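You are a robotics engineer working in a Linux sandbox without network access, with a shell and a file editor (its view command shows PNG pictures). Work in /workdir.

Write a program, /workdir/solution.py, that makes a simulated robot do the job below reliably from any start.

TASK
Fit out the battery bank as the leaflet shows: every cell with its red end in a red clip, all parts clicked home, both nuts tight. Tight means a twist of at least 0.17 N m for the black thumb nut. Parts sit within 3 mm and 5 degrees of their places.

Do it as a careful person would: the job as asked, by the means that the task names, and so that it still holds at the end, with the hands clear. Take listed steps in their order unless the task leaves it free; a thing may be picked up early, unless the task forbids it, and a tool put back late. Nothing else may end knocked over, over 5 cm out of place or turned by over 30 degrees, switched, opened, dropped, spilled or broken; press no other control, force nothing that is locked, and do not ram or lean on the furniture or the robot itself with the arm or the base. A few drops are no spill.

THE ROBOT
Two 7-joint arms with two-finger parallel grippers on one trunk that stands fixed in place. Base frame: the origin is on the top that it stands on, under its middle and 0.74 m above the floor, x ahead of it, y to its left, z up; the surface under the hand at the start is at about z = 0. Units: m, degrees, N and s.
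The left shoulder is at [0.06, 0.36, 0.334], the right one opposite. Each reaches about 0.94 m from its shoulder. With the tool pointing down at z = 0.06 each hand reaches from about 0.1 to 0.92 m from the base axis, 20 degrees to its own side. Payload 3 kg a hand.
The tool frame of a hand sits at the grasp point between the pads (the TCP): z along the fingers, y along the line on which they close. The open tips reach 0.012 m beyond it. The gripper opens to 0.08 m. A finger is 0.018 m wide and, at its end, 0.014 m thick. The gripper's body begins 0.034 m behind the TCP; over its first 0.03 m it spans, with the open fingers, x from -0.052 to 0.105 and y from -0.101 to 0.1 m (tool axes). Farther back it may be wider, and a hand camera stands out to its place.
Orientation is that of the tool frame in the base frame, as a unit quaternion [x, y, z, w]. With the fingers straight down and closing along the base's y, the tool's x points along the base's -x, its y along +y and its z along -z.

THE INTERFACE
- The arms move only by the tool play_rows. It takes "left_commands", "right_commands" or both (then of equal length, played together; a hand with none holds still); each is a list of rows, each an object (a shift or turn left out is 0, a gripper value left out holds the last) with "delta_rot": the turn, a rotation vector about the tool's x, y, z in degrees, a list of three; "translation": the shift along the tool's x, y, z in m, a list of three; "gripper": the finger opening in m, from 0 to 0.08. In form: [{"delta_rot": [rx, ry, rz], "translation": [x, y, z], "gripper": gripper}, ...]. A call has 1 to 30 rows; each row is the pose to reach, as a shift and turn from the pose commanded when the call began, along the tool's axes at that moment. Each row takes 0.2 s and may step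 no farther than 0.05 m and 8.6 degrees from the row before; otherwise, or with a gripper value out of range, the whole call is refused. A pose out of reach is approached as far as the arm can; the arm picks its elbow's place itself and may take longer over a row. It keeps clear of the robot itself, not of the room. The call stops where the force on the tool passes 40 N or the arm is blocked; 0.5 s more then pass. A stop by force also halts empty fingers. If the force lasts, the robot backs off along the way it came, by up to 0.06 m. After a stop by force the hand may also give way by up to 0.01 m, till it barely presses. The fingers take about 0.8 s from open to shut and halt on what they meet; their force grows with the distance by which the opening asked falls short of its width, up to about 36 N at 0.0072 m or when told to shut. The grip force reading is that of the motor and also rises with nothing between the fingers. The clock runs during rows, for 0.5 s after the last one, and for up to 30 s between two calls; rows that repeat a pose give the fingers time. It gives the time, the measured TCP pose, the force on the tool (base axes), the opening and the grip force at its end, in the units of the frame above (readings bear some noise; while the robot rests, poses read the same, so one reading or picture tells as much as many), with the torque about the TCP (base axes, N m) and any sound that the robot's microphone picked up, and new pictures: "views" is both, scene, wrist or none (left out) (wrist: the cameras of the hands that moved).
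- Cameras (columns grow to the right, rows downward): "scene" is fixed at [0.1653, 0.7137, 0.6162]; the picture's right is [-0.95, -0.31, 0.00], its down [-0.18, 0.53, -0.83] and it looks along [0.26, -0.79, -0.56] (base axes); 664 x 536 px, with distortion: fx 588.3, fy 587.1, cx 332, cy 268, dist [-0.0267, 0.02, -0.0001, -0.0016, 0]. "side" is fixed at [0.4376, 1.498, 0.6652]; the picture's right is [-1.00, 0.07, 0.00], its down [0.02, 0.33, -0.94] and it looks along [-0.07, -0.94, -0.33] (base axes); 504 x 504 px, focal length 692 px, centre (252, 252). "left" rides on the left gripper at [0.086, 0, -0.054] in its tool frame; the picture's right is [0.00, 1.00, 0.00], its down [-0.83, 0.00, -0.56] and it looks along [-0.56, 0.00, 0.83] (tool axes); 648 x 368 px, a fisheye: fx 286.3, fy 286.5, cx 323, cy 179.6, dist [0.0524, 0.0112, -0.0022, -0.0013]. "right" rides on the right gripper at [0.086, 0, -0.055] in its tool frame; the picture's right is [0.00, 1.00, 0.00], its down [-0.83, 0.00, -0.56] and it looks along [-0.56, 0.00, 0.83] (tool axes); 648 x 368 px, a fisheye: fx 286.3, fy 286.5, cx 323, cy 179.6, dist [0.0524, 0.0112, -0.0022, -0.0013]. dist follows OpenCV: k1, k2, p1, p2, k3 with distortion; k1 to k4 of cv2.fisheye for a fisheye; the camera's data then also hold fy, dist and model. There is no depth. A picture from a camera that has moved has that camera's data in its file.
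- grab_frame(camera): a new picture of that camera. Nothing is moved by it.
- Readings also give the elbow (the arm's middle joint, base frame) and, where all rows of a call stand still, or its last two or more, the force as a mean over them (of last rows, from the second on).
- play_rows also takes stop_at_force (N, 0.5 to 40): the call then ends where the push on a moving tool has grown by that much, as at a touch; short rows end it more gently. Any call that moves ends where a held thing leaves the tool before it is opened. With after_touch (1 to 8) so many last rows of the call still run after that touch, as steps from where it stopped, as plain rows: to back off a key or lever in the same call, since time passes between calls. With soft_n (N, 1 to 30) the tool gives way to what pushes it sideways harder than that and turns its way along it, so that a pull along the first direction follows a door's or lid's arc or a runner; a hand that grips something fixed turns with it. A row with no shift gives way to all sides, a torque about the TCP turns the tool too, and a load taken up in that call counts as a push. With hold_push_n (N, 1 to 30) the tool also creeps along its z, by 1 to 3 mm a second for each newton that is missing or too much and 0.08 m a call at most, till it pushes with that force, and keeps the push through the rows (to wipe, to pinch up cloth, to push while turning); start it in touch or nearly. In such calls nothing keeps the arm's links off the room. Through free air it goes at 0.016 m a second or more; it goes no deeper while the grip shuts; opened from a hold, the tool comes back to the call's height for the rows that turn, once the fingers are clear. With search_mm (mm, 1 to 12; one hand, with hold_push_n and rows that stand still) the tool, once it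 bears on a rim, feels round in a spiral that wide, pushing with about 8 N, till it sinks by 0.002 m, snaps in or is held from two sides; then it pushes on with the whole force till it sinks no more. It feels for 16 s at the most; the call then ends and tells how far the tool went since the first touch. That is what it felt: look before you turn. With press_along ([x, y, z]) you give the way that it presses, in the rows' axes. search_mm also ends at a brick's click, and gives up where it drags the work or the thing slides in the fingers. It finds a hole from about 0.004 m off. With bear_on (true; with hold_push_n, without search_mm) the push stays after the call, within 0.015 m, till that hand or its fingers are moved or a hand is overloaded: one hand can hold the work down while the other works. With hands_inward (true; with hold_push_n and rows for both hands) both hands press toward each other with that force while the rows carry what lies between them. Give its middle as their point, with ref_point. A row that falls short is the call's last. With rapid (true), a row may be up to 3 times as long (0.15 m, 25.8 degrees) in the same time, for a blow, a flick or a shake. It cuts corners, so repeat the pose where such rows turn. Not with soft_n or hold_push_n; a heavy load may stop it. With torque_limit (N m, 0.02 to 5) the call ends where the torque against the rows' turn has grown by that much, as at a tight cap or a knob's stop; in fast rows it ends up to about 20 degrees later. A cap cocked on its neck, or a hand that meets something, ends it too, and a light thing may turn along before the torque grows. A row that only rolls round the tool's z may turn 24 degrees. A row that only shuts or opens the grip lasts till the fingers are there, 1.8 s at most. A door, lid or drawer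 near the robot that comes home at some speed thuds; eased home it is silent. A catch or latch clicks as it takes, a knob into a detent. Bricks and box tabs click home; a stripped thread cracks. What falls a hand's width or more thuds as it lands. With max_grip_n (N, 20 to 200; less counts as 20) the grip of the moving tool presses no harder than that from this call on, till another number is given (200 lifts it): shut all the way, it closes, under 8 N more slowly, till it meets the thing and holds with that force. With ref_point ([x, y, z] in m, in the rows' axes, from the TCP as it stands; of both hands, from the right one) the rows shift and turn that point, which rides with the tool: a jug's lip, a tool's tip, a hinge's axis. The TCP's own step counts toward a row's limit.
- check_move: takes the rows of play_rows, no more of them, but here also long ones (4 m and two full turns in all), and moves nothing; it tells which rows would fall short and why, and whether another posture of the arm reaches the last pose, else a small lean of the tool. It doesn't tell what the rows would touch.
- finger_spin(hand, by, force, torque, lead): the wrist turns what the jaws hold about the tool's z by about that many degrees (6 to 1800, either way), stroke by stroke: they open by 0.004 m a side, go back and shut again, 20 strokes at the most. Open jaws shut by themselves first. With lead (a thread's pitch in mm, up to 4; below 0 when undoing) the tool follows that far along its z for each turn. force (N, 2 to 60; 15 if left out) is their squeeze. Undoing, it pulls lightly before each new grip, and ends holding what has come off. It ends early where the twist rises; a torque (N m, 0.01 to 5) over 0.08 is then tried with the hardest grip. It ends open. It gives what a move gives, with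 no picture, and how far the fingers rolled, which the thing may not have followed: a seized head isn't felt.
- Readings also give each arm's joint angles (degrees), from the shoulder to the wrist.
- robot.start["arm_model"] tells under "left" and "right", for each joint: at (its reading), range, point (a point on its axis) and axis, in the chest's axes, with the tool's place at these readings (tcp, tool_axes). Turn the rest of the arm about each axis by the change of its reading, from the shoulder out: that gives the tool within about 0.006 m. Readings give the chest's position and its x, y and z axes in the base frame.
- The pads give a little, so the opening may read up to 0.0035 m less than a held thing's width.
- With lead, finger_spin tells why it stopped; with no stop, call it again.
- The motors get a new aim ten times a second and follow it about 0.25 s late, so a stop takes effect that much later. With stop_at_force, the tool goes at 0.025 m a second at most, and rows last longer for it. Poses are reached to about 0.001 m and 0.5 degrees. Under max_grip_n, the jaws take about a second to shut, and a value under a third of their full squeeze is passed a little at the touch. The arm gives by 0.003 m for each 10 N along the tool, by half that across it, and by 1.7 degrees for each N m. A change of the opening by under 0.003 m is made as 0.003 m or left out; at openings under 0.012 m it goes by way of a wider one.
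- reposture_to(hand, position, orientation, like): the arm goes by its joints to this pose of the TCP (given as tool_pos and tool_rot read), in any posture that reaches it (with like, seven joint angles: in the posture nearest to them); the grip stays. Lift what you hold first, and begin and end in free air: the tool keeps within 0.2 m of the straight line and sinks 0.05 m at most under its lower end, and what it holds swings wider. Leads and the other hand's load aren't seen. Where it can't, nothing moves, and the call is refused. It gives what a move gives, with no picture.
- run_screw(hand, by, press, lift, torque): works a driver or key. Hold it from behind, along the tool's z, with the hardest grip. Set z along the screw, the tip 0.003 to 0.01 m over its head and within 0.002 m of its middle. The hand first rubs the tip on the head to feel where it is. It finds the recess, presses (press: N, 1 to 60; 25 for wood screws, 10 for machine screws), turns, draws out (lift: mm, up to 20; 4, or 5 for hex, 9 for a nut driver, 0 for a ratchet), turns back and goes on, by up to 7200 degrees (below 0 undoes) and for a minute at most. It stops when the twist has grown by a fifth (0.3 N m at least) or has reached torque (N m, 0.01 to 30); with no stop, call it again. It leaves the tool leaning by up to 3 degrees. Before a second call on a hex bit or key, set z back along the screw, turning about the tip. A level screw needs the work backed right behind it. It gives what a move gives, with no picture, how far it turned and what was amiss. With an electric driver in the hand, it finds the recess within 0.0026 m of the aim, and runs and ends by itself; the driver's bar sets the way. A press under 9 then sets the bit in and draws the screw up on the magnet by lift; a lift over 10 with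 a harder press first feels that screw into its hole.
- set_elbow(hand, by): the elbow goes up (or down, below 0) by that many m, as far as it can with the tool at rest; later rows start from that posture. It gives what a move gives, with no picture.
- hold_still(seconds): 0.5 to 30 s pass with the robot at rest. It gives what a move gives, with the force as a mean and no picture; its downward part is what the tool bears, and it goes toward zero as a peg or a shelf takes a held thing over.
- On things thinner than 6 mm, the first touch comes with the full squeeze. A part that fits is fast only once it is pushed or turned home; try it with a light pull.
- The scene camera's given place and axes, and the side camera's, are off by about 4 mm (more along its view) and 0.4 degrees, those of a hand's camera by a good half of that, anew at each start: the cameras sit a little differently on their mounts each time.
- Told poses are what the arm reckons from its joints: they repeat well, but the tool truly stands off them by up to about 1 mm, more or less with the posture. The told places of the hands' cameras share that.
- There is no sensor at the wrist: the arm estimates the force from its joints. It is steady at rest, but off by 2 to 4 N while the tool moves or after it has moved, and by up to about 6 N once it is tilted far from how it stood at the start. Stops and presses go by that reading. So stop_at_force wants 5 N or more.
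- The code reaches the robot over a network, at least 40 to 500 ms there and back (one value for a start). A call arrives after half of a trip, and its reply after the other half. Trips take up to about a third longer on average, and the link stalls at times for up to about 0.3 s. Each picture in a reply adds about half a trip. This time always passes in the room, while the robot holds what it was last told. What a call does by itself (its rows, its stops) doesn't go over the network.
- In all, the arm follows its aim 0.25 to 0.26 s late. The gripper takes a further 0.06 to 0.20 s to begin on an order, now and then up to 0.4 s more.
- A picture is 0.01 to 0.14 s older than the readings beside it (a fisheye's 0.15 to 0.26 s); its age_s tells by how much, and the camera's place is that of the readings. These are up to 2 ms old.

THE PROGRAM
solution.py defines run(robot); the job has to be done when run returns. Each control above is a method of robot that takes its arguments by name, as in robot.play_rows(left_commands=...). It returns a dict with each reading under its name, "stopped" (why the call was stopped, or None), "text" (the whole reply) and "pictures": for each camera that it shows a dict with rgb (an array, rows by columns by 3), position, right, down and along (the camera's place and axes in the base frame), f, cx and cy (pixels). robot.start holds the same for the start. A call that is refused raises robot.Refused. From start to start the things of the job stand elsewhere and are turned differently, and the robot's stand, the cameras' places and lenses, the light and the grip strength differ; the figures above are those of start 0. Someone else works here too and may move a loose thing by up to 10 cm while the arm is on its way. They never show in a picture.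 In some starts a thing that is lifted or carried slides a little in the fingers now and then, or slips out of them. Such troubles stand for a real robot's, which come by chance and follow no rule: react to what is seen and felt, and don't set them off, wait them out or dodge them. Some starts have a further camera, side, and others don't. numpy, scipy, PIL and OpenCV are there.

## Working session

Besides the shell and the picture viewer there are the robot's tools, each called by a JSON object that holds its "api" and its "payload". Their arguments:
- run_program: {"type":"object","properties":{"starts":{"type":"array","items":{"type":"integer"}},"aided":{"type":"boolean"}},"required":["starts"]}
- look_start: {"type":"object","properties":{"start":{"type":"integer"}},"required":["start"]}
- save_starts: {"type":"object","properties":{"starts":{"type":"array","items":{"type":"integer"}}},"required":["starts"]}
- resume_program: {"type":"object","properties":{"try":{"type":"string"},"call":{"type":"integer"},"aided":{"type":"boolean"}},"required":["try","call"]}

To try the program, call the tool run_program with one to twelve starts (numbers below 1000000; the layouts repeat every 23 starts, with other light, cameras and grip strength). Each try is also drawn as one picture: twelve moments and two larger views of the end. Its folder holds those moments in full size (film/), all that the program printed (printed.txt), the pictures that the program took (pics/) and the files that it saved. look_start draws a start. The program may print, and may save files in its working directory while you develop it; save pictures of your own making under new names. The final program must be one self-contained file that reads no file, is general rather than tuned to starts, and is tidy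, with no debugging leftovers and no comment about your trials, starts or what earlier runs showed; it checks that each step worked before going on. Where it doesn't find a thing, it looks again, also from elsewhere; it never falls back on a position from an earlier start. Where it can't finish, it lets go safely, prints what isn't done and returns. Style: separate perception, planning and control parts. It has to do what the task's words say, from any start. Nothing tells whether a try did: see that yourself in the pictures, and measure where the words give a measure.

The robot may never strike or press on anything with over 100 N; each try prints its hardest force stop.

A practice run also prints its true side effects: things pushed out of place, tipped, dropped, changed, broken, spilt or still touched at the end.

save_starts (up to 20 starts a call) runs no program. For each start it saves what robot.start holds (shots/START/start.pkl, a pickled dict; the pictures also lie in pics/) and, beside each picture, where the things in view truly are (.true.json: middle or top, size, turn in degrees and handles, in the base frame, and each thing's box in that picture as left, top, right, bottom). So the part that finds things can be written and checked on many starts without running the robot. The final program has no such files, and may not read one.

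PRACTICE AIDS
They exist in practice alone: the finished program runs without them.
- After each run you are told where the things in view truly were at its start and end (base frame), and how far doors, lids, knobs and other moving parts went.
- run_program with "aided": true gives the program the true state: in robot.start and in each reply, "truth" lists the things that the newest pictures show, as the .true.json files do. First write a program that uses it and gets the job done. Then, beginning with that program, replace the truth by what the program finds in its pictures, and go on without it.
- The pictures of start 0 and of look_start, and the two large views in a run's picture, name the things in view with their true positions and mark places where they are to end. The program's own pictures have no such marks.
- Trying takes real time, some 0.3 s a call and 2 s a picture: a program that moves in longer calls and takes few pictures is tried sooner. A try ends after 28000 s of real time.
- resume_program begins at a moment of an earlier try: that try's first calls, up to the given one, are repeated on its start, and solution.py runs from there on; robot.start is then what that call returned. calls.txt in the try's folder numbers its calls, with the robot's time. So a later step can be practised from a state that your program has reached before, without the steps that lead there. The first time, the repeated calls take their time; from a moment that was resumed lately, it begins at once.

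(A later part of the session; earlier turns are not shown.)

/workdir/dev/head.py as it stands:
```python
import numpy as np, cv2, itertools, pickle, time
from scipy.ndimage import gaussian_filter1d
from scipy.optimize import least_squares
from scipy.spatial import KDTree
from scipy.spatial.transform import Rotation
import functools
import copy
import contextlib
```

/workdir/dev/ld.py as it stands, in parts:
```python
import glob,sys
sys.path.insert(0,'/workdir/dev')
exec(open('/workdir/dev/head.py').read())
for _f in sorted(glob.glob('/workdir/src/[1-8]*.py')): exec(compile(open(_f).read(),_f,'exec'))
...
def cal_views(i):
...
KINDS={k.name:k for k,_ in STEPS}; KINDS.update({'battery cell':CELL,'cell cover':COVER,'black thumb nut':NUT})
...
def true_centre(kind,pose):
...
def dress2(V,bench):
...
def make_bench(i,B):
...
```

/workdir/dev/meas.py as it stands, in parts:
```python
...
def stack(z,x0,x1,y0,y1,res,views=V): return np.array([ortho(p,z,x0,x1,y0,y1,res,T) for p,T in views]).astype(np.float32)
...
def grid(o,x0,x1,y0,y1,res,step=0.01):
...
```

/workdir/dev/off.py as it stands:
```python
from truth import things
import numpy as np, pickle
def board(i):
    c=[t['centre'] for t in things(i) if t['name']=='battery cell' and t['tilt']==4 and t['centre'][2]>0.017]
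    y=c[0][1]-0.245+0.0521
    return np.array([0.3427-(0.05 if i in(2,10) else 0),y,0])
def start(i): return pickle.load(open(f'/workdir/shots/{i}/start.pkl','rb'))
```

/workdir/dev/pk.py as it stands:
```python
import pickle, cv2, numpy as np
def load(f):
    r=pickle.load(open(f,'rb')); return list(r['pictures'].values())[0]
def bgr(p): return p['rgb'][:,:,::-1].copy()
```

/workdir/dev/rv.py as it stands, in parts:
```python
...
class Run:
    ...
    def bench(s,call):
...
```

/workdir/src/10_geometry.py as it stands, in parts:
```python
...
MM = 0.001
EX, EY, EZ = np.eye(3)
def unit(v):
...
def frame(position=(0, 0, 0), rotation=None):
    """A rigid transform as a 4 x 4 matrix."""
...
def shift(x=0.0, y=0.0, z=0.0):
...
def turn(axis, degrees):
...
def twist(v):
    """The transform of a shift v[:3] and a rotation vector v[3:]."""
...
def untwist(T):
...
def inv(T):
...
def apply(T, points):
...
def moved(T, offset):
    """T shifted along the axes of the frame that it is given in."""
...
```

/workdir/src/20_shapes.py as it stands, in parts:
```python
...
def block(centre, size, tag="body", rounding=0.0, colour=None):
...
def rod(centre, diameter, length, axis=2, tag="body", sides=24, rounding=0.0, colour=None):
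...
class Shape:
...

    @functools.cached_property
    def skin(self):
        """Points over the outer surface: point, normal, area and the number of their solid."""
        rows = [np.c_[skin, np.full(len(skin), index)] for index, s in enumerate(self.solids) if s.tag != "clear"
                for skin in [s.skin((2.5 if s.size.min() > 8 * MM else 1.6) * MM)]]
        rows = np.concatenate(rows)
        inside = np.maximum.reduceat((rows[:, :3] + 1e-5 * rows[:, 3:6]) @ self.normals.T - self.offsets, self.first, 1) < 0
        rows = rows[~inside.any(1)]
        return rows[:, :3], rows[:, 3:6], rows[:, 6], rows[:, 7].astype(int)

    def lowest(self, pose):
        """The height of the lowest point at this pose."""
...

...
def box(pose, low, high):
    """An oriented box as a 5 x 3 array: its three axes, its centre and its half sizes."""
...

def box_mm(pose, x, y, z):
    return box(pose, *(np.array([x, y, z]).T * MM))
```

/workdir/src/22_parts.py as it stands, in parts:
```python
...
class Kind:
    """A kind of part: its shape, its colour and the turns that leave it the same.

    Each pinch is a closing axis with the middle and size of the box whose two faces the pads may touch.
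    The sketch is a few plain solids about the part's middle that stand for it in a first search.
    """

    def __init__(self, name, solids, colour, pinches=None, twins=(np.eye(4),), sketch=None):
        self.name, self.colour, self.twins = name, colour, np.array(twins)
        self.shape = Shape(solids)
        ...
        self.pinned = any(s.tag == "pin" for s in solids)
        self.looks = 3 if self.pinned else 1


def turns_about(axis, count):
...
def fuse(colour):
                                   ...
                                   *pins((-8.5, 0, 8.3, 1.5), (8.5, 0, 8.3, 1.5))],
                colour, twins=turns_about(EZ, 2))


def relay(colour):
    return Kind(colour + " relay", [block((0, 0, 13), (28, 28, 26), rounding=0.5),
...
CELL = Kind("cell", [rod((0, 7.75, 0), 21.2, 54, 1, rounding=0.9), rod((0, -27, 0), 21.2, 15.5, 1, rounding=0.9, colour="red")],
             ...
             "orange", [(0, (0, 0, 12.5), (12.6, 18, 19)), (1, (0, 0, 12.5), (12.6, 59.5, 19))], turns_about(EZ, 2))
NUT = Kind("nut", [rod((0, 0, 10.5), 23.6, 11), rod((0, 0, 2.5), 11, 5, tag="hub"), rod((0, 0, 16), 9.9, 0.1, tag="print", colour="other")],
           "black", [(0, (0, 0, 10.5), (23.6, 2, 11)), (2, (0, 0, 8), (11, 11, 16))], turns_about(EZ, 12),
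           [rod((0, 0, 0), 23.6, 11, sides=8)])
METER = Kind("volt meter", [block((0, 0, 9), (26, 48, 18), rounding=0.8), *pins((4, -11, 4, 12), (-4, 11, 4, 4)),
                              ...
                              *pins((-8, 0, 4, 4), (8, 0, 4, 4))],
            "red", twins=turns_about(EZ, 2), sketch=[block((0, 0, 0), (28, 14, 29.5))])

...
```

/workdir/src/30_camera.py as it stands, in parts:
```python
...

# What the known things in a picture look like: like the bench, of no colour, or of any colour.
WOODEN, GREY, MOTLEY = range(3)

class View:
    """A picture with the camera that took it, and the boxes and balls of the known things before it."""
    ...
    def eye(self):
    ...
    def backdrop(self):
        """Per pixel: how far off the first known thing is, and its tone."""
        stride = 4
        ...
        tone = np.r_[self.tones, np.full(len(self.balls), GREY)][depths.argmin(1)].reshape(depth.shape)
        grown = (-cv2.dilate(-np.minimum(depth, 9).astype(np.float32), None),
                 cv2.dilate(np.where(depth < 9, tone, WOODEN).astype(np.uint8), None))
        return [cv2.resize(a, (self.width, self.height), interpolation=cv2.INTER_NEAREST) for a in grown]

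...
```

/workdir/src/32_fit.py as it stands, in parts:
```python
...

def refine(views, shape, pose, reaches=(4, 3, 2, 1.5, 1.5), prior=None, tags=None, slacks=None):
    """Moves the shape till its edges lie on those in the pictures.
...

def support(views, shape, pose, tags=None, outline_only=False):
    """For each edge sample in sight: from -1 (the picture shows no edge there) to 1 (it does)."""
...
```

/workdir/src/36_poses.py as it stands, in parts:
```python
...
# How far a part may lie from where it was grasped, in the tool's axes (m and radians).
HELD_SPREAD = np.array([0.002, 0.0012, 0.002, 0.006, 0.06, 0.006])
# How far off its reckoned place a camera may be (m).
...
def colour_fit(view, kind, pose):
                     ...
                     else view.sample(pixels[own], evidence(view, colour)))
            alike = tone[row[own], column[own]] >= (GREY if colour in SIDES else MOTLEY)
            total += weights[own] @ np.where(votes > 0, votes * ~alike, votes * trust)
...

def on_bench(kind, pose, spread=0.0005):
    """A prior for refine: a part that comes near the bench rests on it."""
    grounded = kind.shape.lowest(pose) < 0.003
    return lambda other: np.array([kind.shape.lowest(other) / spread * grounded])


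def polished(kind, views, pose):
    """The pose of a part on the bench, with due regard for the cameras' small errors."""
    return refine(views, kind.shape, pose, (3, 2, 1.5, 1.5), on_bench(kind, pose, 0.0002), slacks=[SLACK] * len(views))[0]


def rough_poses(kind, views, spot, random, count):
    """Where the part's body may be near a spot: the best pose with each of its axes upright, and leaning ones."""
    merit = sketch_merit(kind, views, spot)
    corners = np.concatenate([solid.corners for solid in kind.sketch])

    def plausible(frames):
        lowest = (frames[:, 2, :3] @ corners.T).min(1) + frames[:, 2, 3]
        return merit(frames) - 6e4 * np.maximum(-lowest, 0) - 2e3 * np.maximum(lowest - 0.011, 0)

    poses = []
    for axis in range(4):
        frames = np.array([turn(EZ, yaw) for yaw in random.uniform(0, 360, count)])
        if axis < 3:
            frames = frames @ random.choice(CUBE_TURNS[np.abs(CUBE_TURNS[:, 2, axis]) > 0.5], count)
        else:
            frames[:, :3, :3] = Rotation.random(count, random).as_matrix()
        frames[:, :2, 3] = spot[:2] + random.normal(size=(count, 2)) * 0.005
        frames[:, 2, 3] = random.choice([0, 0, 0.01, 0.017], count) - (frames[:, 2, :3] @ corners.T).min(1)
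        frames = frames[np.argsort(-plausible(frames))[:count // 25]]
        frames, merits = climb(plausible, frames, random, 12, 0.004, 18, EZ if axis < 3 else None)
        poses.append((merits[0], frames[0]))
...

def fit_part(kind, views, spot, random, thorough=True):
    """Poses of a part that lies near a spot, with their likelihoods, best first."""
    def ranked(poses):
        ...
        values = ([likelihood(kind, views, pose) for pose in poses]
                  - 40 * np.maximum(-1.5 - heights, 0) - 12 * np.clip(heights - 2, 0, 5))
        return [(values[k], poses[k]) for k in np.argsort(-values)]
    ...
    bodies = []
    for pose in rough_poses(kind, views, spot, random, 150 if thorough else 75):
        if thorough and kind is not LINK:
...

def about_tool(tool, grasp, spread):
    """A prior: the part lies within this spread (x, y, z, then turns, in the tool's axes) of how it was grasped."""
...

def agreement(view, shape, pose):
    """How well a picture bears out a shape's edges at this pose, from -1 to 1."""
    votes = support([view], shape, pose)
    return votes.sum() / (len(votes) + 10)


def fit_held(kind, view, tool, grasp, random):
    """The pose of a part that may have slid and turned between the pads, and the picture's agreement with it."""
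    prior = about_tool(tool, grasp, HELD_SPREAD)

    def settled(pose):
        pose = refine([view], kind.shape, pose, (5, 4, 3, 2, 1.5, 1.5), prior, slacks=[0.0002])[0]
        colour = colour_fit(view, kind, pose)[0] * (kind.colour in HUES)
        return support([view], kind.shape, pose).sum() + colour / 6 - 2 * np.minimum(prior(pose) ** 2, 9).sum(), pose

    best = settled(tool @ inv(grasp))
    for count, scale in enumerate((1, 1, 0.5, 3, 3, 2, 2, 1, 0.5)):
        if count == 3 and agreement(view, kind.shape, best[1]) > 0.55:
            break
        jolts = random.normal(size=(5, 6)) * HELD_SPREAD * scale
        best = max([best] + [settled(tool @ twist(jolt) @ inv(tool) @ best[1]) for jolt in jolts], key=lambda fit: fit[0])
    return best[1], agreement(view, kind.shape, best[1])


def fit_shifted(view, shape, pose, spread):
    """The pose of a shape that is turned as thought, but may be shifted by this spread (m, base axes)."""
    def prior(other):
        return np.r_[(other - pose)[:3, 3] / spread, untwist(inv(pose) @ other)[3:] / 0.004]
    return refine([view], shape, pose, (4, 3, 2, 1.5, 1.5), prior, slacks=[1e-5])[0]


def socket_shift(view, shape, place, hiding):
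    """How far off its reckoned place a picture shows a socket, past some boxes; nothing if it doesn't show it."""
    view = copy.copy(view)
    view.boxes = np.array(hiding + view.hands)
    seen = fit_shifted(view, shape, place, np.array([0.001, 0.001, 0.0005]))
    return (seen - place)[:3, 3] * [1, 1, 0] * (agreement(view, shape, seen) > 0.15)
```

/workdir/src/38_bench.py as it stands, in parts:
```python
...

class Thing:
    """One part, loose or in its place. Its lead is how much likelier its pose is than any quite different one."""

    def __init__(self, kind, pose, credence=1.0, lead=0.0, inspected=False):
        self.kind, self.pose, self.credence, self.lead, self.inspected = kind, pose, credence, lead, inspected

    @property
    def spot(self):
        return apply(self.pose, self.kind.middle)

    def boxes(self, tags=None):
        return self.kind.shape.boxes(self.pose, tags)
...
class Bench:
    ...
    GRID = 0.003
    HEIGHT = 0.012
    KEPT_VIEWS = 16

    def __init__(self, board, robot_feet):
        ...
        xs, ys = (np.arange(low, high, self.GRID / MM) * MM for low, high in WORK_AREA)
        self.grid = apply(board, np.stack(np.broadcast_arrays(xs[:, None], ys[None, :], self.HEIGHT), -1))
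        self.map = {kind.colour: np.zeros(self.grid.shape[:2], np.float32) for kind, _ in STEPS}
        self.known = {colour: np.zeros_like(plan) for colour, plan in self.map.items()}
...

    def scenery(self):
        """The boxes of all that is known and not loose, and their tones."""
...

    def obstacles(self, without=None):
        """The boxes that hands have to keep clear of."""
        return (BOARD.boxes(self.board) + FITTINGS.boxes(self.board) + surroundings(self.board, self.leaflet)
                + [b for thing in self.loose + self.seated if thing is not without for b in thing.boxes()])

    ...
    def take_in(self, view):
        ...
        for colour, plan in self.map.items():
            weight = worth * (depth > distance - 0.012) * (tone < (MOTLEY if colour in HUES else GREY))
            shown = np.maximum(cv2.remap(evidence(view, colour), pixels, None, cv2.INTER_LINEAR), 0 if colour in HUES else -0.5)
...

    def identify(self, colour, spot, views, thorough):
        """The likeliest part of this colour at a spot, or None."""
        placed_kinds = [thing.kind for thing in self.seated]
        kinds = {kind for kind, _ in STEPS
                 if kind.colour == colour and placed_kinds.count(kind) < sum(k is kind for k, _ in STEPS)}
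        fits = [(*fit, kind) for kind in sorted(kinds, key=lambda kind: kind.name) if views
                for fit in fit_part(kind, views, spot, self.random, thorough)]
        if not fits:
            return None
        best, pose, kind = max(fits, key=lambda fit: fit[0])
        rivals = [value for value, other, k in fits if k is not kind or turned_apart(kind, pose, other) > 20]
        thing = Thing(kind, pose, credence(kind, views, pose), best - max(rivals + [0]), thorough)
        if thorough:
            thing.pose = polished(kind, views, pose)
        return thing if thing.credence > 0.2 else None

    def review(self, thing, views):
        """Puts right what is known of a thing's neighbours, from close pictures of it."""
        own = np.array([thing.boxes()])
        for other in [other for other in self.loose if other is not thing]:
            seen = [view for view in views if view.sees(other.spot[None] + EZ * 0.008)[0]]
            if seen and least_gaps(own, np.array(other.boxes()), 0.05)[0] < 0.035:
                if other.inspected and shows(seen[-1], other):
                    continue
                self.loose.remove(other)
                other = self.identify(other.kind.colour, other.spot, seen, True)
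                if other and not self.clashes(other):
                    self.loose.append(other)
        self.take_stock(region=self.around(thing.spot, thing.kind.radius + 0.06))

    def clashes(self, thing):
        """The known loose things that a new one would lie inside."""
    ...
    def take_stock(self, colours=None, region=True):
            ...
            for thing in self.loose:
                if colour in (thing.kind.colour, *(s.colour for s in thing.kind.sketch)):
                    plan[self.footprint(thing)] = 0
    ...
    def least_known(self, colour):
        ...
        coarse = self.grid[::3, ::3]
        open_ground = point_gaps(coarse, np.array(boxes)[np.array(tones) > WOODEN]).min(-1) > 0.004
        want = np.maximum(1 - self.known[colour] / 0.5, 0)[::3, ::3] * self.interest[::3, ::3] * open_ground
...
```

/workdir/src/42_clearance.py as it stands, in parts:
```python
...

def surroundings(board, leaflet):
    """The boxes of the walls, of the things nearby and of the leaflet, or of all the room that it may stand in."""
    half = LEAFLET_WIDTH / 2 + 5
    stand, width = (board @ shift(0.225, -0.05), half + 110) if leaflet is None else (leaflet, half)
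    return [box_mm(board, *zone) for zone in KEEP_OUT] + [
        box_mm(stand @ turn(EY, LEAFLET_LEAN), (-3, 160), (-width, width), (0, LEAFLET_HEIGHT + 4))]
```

```bash
cd /workdir; cp -r src dev/src_019; python - <<'E'
import re
def sub(f,a,b,n=1):
    s=open(f).read(); assert s.count(a)>=1,(f,a[:60]); assert n==0 or s.count(a)==n,(f,a[:60],s.count(a)); open(f,'w').write(s.replace(a,b))
open('dev/ed.py','w').write('''def sub(f,a,b,n=1):
    f='/workdir/src/'+f if '/' not in f else f
    s=open(f).read(); assert s.count(a)>=1,(f,a[:60]); assert n==0 or s.count(a)==n,(f,a[:60],s.count(a)); open(f,'w').write(s.replace(a,b))
def between(f,a,b,new):
    f='/workdir/src/'+f if '/' not in f else f
    s=open(f).read(); assert s.count(a)==1,(f,a,s.count(a)); i=s.index(a); j=s.index(b,i+1) if b else len(s); open(f,'w').write(s[:i]+new+s[j:])
''')
E
cat > /tmp/e1.py <<'E'
import sys; sys.path.insert(0,'/workdir/dev')
from ed import *
sub('/workdir/dev/head.py','from scipy.spatial import KDTree','from scipy.spatial import ConvexHull, KDTree')
# shapes
sub('20_shapes.py','''    def lowest(self, pose):''','''    @functools.cached_property
    def rests(self):
        """The directions in which the shape can lie still on level ground."""
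        ball = unit([step for step in itertools.product((-1, 0, 1), repeat=3) if any(step)])
        faces = ConvexHull((self.corners[:, None] + self.padding[:, None, None] * ball).reshape(-1, 3)).equations
        centre = np.average([s.middle for s in self.solids], 0, [s.size.prod() for s in self.solids])
        normals, heights = faces[:, :3], -faces @ np.r_[centre, 1]
        lower = (normals @ normals.T > np.cos(np.radians(14))) & (heights < heights[:, None] - 1e-5)
        return normals[~lower.any(1)]

    def lowest(self, pose):''')
sub('20_shapes.py','''def box_mm(pose, x, y, z):
    return box(pose, *(np.array([x, y, z]).T * MM))
''','''def box_mm(pose, x, y, z):
    return box(pose, *(np.array([x, y, z]).T * MM))


def ground_under(points, boxes):
    """For each point: the height of the highest of some upright boxes under it, or 0."""
    local = np.einsum("mij,...mj->...mi", boxes[:, :2, :2], points[..., None, :2] - boxes[:, 3, :2])
    return ((np.abs(local) <= boxes[:, 4, :2]).all(-1) * (boxes[:, 3, 2] + boxes[:, 4, 2])).max(-1)
''')
# parts
sub('22_parts.py','''    Each pinch is a closing axis with the middle and size of the box whose two faces the pads may touch.
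''','''    Each pinch is a closing axis with the middle and size of the box whose two faces the pads may touch;
    a makeshift pinch serves only to pick the part up from a tight place.
''')
sub('22_parts.py','''twins=(np.eye(4),), sketch=None):
        self.name, self.colour, self.twins = name, colour, np.array(twins)''','''twins=(np.eye(4),), sketch=None, makeshift=()):
        self.name, self.colour, self.twins, self.makeshift = name, colour, np.array(twins), makeshift''')
sub('22_parts.py','''        self.looks = 3 if self.pinned else 1
''','''        self.colours = {colour} | {s.colour for s in solids if s.tag == "body" and s.colour}
''')
sub('22_parts.py','''colour, twins=turns_about(EZ, 2))


def relay''','''colour, twins=turns_about(EZ, 2), makeshift=[(2, (0, 0, 6), (14, 1.5, 32))])


def relay''')
sub('22_parts.py','''NUT = Kind("nut", [rod((0, 0, 10.5), 23.6, 11), rod((0, 0, 2.5), 11, 5, tag="hub"), rod((0, 0, 16), 9.9, 0.1, tag="print", colour="other")],
           "black", [(0, (0, 0, 10.5), (23.6, 2, 11)), (2, (0, 0, 8), (11, 11, 16))], turns_about(EZ, 12),
           [rod((0, 0, 0), 23.6, 11, sides=8)])''','''NUT = Kind("nut", [rod((0, 0, 10.2), 23.6, 10.4), rod((0, 0, 2.5), 11, 5, tag="hub"),
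                   rod((0, 0, 15.4), 9.9, 0.1, tag="print", colour="other")],
           "black", [(0, (0, 0, 10.2), (23.6, 2, 10.4)), (2, (0, 0, 7.7), (11, 11, 15.4))], turns_about(EZ, 12),
           [rod((0, 0, 0), 23.6, 10.4, sides=8)])''')
sub('22_parts.py','''sketch=[block((0, 0, 0), (28, 14, 29.5))])''','''sketch=[block((0, 0, 0), (28, 14, 29.5))],
            makeshift=[(2, (0, 0, 10), (14, 4, 40))])''')
# camera
between('30_camera.py','# What the known things in a picture look like','class View','''# The colours that a known thing in a picture may show, as a set of bits.
TONES = {colour: 1 << bit for bit, colour in enumerate(
    ("black", "white", "metal", "teal", "blue", "green", "purple", "red", "yellow", "orange"))}
WOODEN, GREY, MOTLEY = 0, TONES["black"] | TONES["white"] | TONES["metal"], sum(TONES.values())


''')
sub('30_camera.py','''        """Per pixel: how far off the first known thing is, and its tone."""''','''        """Per pixel: how far off the first known thing is, and its tones."""''')
sub('30_camera.py','''        grown = (-cv2.dilate(-np.minimum(depth, 9).astype(np.float32), None),
                 cv2.dilate(np.where(depth < 9, tone, WOODEN).astype(np.uint8), None))
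''','''        around = np.lib.stride_tricks.sliding_window_view(np.pad(np.where(depth < 9, tone, WOODEN), 1), (3, 3))
        grown = (-cv2.dilate(-np.minimum(depth, 9).astype(np.float32), None),
                 np.bitwise_or.reduce(around, axis=(2, 3)).astype(np.uint16))
''')
sub('31_colour.py','(tone < (MOTLEY if colour in HUES else GREY))','(tone & TONES[colour] == 0)')
# fit
between('32_fit.py','def refine(','def support(','''def refine(views, shape, pose, reaches=(4, 3, 2, 1.5, 1.5), prior=None, tags=None, slack=None):
    """Moves the shape till its edges lie on those in the pictures.

    prior(pose) gives further residuals, in standard deviations. The slack tells how far off its place a
    camera may be (m); the shape may then also show a little nearer or farther, and its outline swollen
    or shrunk. Returns the pose, and the poses at which the pictures show the shape.
    """
    nudges = [twist(row) for row in np.eye(6) * 1e-5]
    middle, extent = shape.corners.mean(0), np.linalg.norm(np.ptp(shape.corners, axis=0))
    sights = [middle - apply(inv(pose), view.eye) for view in views]
    spreads = np.concatenate([[0.004] * 3 + [0.2] * 3] + [[slack] * 3 + [0.0008 / extent, 0.25] for _ in views if slack])
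    errors = np.zeros(len(spreads))
    own = [slice(6 + 5 * k, 11 + 5 * k) for k in range(len(views))]

    def as_seen(k):
        return pose @ frame(errors[own[k]][:3] + errors[own[k]][3] * sights[k]) if slack else pose

    for reach in reaches:
        rows, misses, weights = [np.zeros((0, len(errors)))], [np.zeros(0)], [np.zeros(0)]
        for k, view in enumerate(views):
            seen = as_seen(k)
            _, points, pixels, normals, outline = edge_samples(view, shape, seen, tags)
            if len(points):
                offsets, weight = nearest_edges(view, pixels, normals, reach)
                row = np.zeros((len(points), len(errors)))
                row[:, :6] = np.stack([((view.project(apply(seen @ nudge, points)) - pixels) * normals).sum(1)
                                       for nudge in nudges], 1) / 1e-5
                if slack:
                    row[:, own[k]] = np.c_[row[:, :3], row[:, :3] @ sights[k], outline]
                    offsets = offsets - outline * errors[own[k]][4]
                rows.append(row)
                misses.append(offsets)
                weights.append(weight * np.where(outline, 1.0, 0.5))
        rows, misses, weights = np.concatenate(rows), np.concatenate(misses), np.concatenate(weights)
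        known = prior(pose) if prior else np.zeros(0)
        slopes = np.zeros((len(known), len(errors)))
        if prior:
            slopes[:, :6] = np.stack([prior(pose @ nudge) - known for nudge in nudges], 1) / 1e-5
        step = np.zeros(len(errors))
        for _ in range(4):
            w = weights / (1 + ((misses - rows @ step) / (0.35 * reach)) ** 2) / (0.5 * reach) ** 2
            normal = rows.T @ (rows * w[:, None]) + slopes.T @ slopes + np.diag(spreads ** -2)
            step = np.linalg.solve(normal, rows.T @ (w * misses) - slopes.T @ known - errors / spreads ** 2)
        pose = pose @ twist(step)
        errors[6:] += step[6:]
    return pose, [as_seen(k) for k in range(len(views))]


''')
# poses
sub('36_poses.py','HELD_SPREAD = np.array([0.002, 0.0012, 0.002, 0.006, 0.06, 0.006])','HELD_SPREAD = np.array([0.0016, 0.0012, 0.0016, 0.006, 0.06, 0.006])')
sub('36_poses.py','''alike = tone[row[own], column[own]] >= (GREY if colour in SIDES else MOTLEY)''','''alike = tone[row[own], column[own]] & TONES.get(colour, TONES[kind.colour]) > 0''')
between('36_poses.py','def on_bench(','def rough_poses(','''def on_bench(kind, pose, spread=0.0005):
    """A prior for refine: a part that comes near the bench rests on it."""
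    grounded = kind.shape.lowest(pose) < 0.003
    return lambda other: np.array([kind.shape.lowest(other) / spread * grounded])


def polished(kind, views, pose, prior):
    """The pose of a part with due regard for the cameras' small errors, and its likelihood."""
    pose, seen = refine(views, kind.shape, pose, (4, 3, 2, 1.5, 1.5), prior, slack=SLACK)
    return pose, np.mean([likelihood(kind, [view], each) for view, each in zip(views, seen)])


def lying_flat(kind, views, pose, floors):
    """The polished pose and likelihood of a part if it lies still on one face; None if it is tilted off all of them."""
    downs = kind.shape.rests @ pose[:3, :3].T
    down, spot = downs[downs[:, 2].argmin()], apply(pose, kind.middle)
    if down[2] > -np.cos(np.radians(16)):
        return None
    flat = frame(spot) @ turn(np.cross(down, -EZ), np.degrees(np.arccos(min(-down[2], 1)))) @ frame(-spot) @ pose
    sight = np.mean([view.eye - spot for view in views], 0)
    for _ in range(2):
        rise = ground_under(apply(flat, kind.middle), floors) - kind.shape.lowest(flat)
        flat = moved(flat, sight / sight[2] * rise)

    def prior(other):
        return np.r_[apply(other - flat, kind.middle)[2] / 0.0001, (other[:3, :3] @ flat[2, :3])[:2] / 0.001]

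    return polished(kind, views, flat, prior)


''')
sub('36_poses.py','''def rough_poses(kind, views, spot, random, count):''','''def rough_poses(kind, views, spot, level, random, count):''')
sub('36_poses.py','2e3 * np.maximum(lowest - 0.011, 0)','2e3 * np.maximum(lowest - level - 0.011, 0)')
sub('36_poses.py','random.choice([0, 0, 0.01, 0.017], count)','random.choice([0, level, level, level + 0.01, 0.017], count)')
sub('36_poses.py','''def fit_part(kind, views, spot, random, thorough=True):
    """Poses of a part that lies near a spot, with their likelihoods, best first."""''','''def fit_part(kind, views, spot, level, random, thorough):
    """Poses of a part that lies near a spot where the ground has this level, with their likelihoods, best first."""''')
sub('36_poses.py','12 * np.clip(heights - 2, 0, 5))','12 * np.clip(heights - level / MM - 2, 0, 5))')
sub('36_poses.py','rough_poses(kind, views, spot, random, 150','rough_poses(kind, views, spot, level, random, 150')
between('36_poses.py','def about_tool(',None,'''def agreement(view, shape, pose):
    """How well a picture bears out a shape's edges at this pose, from -1 to 1."""
    votes = support([view], shape, pose)
    return votes.sum() / (len(votes) + 10)


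def fit_held(kind, view, tool, grasp, random):
    """The pose of a part that may have slid and turned between the pads, and the picture's agreement with it."""
    def slide(pose):
        return untwist(inv(tool) @ pose @ grasp) / HELD_SPREAD

    def settled(pose):
        leeway = np.array([1, 0, 1, 0, 1, 0]) * max(np.linalg.norm(slide(pose)[::2]) / 3 - 1, 0) + 1
        pose, (seen,) = refine([view], kind.shape, pose, (5, 4, 3, 2, 1.5, 1.5), lambda other: slide(other) / leeway, slack=0.0002)
        colour = colour_fit(view, kind, seen)[0] * (kind.colour in HUES)
        return support([view], kind.shape, seen).sum() + colour / 6 - 2 * np.minimum(slide(pose) ** 2, 9).sum(), pose, seen

    best = settled(tool @ inv(grasp))
    for count, scale in enumerate((1.2, 1.2, 0.6, 3.5, 3.5, 2.5, 2.5, 1.2, 0.6)):
        if count == 3 and agreement(view, kind.shape, best[2]) > 0.55:
            break
        jolts = random.normal(size=(5, 6)) * HELD_SPREAD * scale
        best = max([best] + [settled(tool @ twist(jolt) @ inv(tool) @ best[1]) for jolt in jolts], key=lambda fit: fit[0])
    return best[1], agreement(view, kind.shape, best[2])


def fit_shifted(view, shape, pose, spread):
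    """The pose of a shape that is turned as thought, but may be shifted by this spread (m, base axes); and the agreement."""
    def prior(other):
        return np.r_[(other - pose)[:3, 3] / spread, untwist(inv(pose) @ other)[3:] / 0.004]

    found, (seen,) = refine([view], shape, pose, (4, 3, 2, 1.5, 1.5), prior, slack=0.0001)
    return found, agreement(view, shape, seen)


def socket_shift(view, shape, place, hiding):
    """How far off its reckoned place a picture shows a socket, past some boxes; nothing if it doesn't show it."""
    view = copy.copy(view)
    view.boxes = np.array(hiding + view.hands)
    seen, agreed = fit_shifted(view, shape, place, np.array([0.001, 0.001, 0.0005]))
    return (seen - place)[:3, 3] * [1, 1, 0] * (agreed > 0.15)


def shows_in_place(view, kind, place):
    """Whether a picture shows a part in its place."""
    pose, (seen,) = refine([view], kind.shape, place, (4, 3, 2, 1.5), near_pose(place, [0.002] * 3 + [0.05] * 3), slack=SLACK)
    return (is_in_place(kind, pose, place) and agreement(view, kind.shape, seen) > 0.35
            and (kind.colour not in HUES or colour_fit(view, kind, seen)[0] > 0))


def is_in_place(kind, pose, place):
    return np.linalg.norm(apply(pose - place, kind.middle)) < 0.003 and turned_apart(kind, pose, place) < 9
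''')
# bench
between('38_bench.py','class Thing','    @property','''class Thing:
    """One part, loose or in its place.

    Its lead is how much likelier its pose is than any quite different one; flat tells that it lies on level ground.
    """

    def __init__(self, kind, pose, credence=1.0, lead=0.0, inspected=False):
        self.kind, self.pose, self.credence, self.lead, self.inspected = kind, pose, credence, lead, inspected
        self.flat = False

''')
sub('38_bench.py','    HEIGHT = 0.012\n','    HEIGHT = 0.011\n')
sub('38_bench.py','''        self.grid = apply(board, np.stack(np.broadcast_arrays(xs[:, None], ys[None, :], self.HEIGHT), -1))
''','''        self.grid = apply(board, np.stack(np.broadcast_arrays(xs[:, None], ys[None, :], 0), -1))
        self.level_map()
''')
between('38_bench.py','    def scenery(self)','    def obstacles','''    def floors(self):
        """The upright boxes that a part may lie on."""
        return np.array(BOARD.boxes(self.board, ["plate", "socket"]) + FITTINGS.boxes(self.board, ["rack", "stand"])
                        + [b for thing in self.seated for b in thing.boxes(["body", "clear"])])

    def level_map(self):
        self.grid[..., 2] = ground_under(self.grid, self.floors()) + self.HEIGHT

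    def add_seated(self, thing):
        self.seated.append(thing)
        self.level_map()
        for colour in thing.kind.colours & set(self.map):
            self.map[colour][self.around(thing.spot, 0.07)] = 0

    def scenery(self):
        """The boxes of all that is known and not loose, and their tones."""
        groups = [(BOARD.boxes(self.board, ["plate", "socket", "post"]), GREY), (FITTINGS.boxes(self.board), WOODEN),
                  (BOARD.boxes(self.board, ["clip"]), GREY | TONES["red"]), (self.feet, GREY),
                  (surroundings(self.board, self.leaflet)[:-1 if self.leaflet is None else None], MOTLEY)]
        groups += [(thing.boxes(["body"]), GREY | sum(TONES[colour] for colour in thing.kind.colours)) for thing in self.seated]
        return [b for boxes, _ in groups for b in boxes], [tone for boxes, tone in groups for _ in boxes]

''')
sub('38_bench.py','(tone < (MOTLEY if colour in HUES else GREY))','(tone & TONES[colour] == 0)')
between('38_bench.py','    def identify(','    def review(','''    def identify(self, colour, spot, views, thorough):
        """The likeliest part of this colour at a spot, or None."""
        placed_kinds = [thing.kind for thing in self.seated]
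        kinds = {kind for kind, _ in STEPS
                 if kind.colour == colour and placed_kinds.count(kind) < sum(k is kind for k, _ in STEPS)}
        level = ground_under(spot, self.floors())
        fits = [(*fit, kind) for kind in sorted(kinds, key=lambda kind: kind.name) if views
                for fit in fit_part(kind, views, spot, level, self.random, thorough)]
        if not fits:
            return None
        best, pose, kind = max(fits, key=lambda fit: fit[0])
        rivals = [value for value, other, k in fits if k is not kind or turned_apart(kind, pose, other) > 20]
        thing = Thing(kind, pose, credence(kind, views, pose), best - max(rivals + [0]), thorough)
        if thing.credence <= 0.2:
            return None
        if thorough:
            self.bring_to_rest(thing, views)
        return thing

    def bring_to_rest(self, thing, views):
        """Lays a thing flat on the ground, unless the pictures show it propped up by something next to it."""
        thing.pose, free = polished(thing.kind, views, thing.pose, on_bench(thing.kind, thing.pose, 0.0002))
        pose, flat = lying_flat(thing.kind, views, thing.pose, self.floors()) or (None, -np.inf)
        if pose is not None:
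            own, floor = np.array([thing.kind.shape.boxes(pose)]), thing.kind.shape.lowest(pose)
            others = self.obstacles(*[other for other in self.loose if np.linalg.norm(other.spot - thing.spot) < 0.012])
            props = np.array([b for b in others if b[3, 2] + np.abs(b[:3, 2]) @ b[4] > floor + 0.002])
            if free - flat < (0.07 if least_gaps(own, props)[0] < 0.003 else 0.3) * abs(free):
                thing.pose, thing.flat = pose, True

''')
sub('38_bench.py','def obstacles(self, without=None):','def obstacles(self, *without):')
sub('38_bench.py','if thing is not without for b','if thing not in without for b')
sub('38_bench.py','''if colour in (thing.kind.colour, *(s.colour for s in thing.kind.sketch)):''','''if colour in thing.kind.colours:''')
sub('38_bench.py','''point_gaps(coarse, np.array(boxes)[np.array(tones) > WOODEN]).min(-1) > 0.004''','''point_gaps(coarse, np.array(boxes)[np.array(tones) & TONES[colour] > 0]).min(-1) > 0.012''')
# leaflet
between('42_clearance.py','def surroundings(',None,'''def surroundings(board, leaflet):
    """The boxes of the walls, of the things nearby and of the leaflet, or of all the room that it may stand in."""
    half = LEAFLET_WIDTH / 2 + 5
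    boxes = [box_mm(board, *zone) for zone in KEEP_OUT]
    if leaflet is None:
        stand = board @ shift(0.225, -0.05) @ turn(EY, LEAFLET_LEAN)
        return boxes + [box_mm(stand, (-3, 160), (-half - 110, half + 110), (0, LEAFLET_HEIGHT + 4))]
    return boxes + [box_mm(leaflet, (0, 160), (-half, half), (0, 6)),
                    box_mm(leaflet @ turn(EY, LEAFLET_LEAN), (-3, 14), (-half, half), (0, LEAFLET_HEIGHT + 4))]
''')
E
python /tmp/e1.py; cd dev; python - <<'E'
from ld import *
for n,k in KINDS.items():
    r=np.unique(k.shape.rests.round(2),axis=0); print(n,len(r),r.tolist() if len(r)<9 else '')
E
cp ../shots/21/pics/000_side.png ../view/a.png
```

```text
cell 90 
cover 8 [[-1.0, 0.0, 0.0], [-0.37, -0.0, 0.93], [-0.0, -1.0, 0.0], [0.0, 0.0, -1.0], [0.0, -0.0, 1.0], [-0.0, 1.0, 0.0], [0.37, 0.0, 0.93], [1.0, 0.0, 0.0]]
nut 50 
black relay 56 
purple relay 56 
volt meter 54 
charging module 53 
yellow fuse 44 
green fuse 44 
orange fuse 44 
blue fuse 44 
isolator link 38 
battery cell 90 
cell cover 8 [[-1.0, 0.0, 0.0], [-0.37, -0.0, 0.93], [-0.0, -1.0, 0.0], [0.0, 0.0, -1.0], [0.0, -0.0, 1.0], [-0.0, 1.0, 0.0], [0.37, 0.0, 0.93], [1.0, 0.0, 0.0]]
black thumb nut 50 
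```

View /workdir/start0/pics/000_side.png

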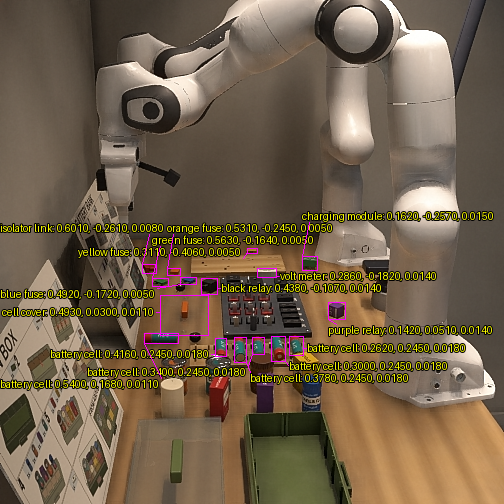

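```bash
cd /workdir; cat > /tmp/e2.py <<'E'
import sys; sys.path.insert(0,'/workdir/dev')
from ed import *
between('20_shapes.py','        normals, heights = faces','    def lowest','''        feet = centre - (faces @ np.r_[centre, 1])[:, None] * faces[:, :3]
        return faces[(feet @ faces[:, :3].T + faces[:, 3]).max(1) < 1e-7, :3]

''')
E
python /tmp/e2.py; cd dev; export OMP_NUM_THREADS=1 OPENBLAS_NUM_THREADS=1; python - <<'E'
from ld import *
for n in ('nut','black relay','volt meter','charging module','blue fuse','isolator link'):
    r=np.unique(KINDS[n].shape.rests.round(2)+0,axis=0); print(n,len(r),' '.join('%g,%g,%g'%tuple(x) for x in r) if len(r)<20 else '')
E
cat > p1.py <<'E'
from ld import *
for i in map(int,sys.argv[1].split(',')):
    d,vs,B=cal_views(i); out={}; line=''; bench=make_bench(i,B); E=[]
    old=pickle.load(open(f'cal/p{i}.pkl','rb')); bench.loose=[Thing(KINDS[n],T) for n,T in old.items()]
    for t in d['truth']:
        k=KINDS[t['name']]
        if k in(CELL,COVER,NUT) or k.name in out: continue
        c=np.array(t['centre']); use=[dress2(v,bench) for v in vs if v.tag==t['name']]
        if not use: continue
        t0=time.time(); th=bench.identify(k.colour,c+[0.003,-0.003,0],use,True)
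        if not th or th.kind is not k: line+=f' [{k.name}: {th and th.kind.name}]'; out[k.name]=old[k.name]; continue
        p=out[k.name]=th.pose
        e=(true_centre(k,p)-c)*1000; tilt=np.degrees(np.arccos(np.clip(p[2,2],-1,1))); E.append(e)
        if np.linalg.norm(e)>2.8 or abs(tilt-t["tilt"])>2 or not th.flat: 
            line+=f" [{k.name} n{len(use)} e{e.round(1)} tilt {tilt:.0f}/{t['tilt']} {'flat' if th.flat else 'FREE'} lead {th.lead:.0f}]"
        for v in use: v.cache={}
    print(i,np.std(E,0).round(1),line,flush=True); pickle.dump(out,open(f'cal/q{i}.pkl','wb'))
E
(python p1.py 0,1,2,3,4,5,6,7,8,9,10,11 > /tmp/a.txt 2>&1) & python p1.py 12,13,14,15,16,17,18,19,20,21,22 > /tmp/b.txt 2>&1; wait; cat /tmp/a.txt /tmp/b.txt
```

```text
nut 50 
black relay 6 -1,0,0 0,-1,0 0,0,-1 0,0,1 0,1,0 1,0,0
volt meter 9 -1,0,0 -0.83,0,-0.55 0,-1,0 0,-0.83,-0.55 0,0,-1 0,0,1 0,0.69,-0.72 0,1,0 1,0,0
charging module 7 -1,0,0 0,-1,0 0,-0.76,-0.65 0,0,-1 0,0,1 0,1,0 1,0,0
blue fuse 6 -1,0,0 0,-1,0 0,0,-1 0,0,1 0,1,0 1,0,0
isolator link 10 -0.99,0,0.12 -0.9,-0.37,0.21 -0.9,0.37,0.21 0,-0.99,0.12 0,0,-1 0,0,1 0,0.99,0.12 0.9,-0.37,0.21 0.9,0.37,0.21 0.99,0,0.12
0 [0.5 0.6 0.3] 
1 [0.5 0.6 0.3] 
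2 [0.4 0.5 0.3] 
3 [0.5 0.5 0.3] 
4 [0.5 0.5 0.3] 
5 [0.4 0.5 0.3] 
6 [0.4 0.4 0.3]  [yellow fuse n3 e[-0.7 -2.1  0.3] tilt 0/0 FREE lead 274] [isolator link n3 e[ 0.7 -1.3  0. ] tilt 91/90 FREE lead 577]
7 [0.5 0.3 0.3] 
8 [0.6 0.8 0.4]  [charging module n3 e[ 1.  -1.4  0.7] tilt 40/40 FREE lead 488]
9 [0.3 0.4 0.3] 
10 [0.7 1.1 0.3] 
11 [0.4 0.4 0.4]  [yellow fuse n3 e[ 0.2 -0.3 -0.5] tilt 80/80 FREE lead 332] [purple relay n3 e[ 1.  -0.5  0.7] tilt 42/43 FREE lead 333]
12 [0.4 0.3 0.4]  [volt meter n3 e[-0.9 -0.7  0.8] tilt 44/43 FREE lead 463]
13 [0.5 0.4 0.3] 
14 [0.2 0.5 0.3] 
15 [0.2 0.2 0.4]  [charging module n3 e[ 0.4 -0.5  0.7] tilt 4/3 FREE lead 512]
16 [0.5 0.5 0.3] 
17 [0.4 0.3 0.3]  [charging module n3 e[ 0.2  0.1 -0. ] tilt 14/13 FREE lead 675]
18 [0.3 0.4 0.3]  [charging module n3 e[0.2 0.6 0.1] tilt 8/8 FREE lead 685]
19 [0.6 0.3 0.4]  [green fuse n3 e[0.6 1.  0.3] tilt 65/64 FREE lead 275] [isolator link n3 e[ 0.9  1.2 -1. ] tilt 107/107 FREE lead 673]
20 [0.3 0.4 0.3] 
21 [0.3 0.5 0.3] 
22 [0.4 0.7 0.3]  [charging module n3 e[ 0.7 -0.5 -0.6] tilt 10/12 FREE lead 578]
```

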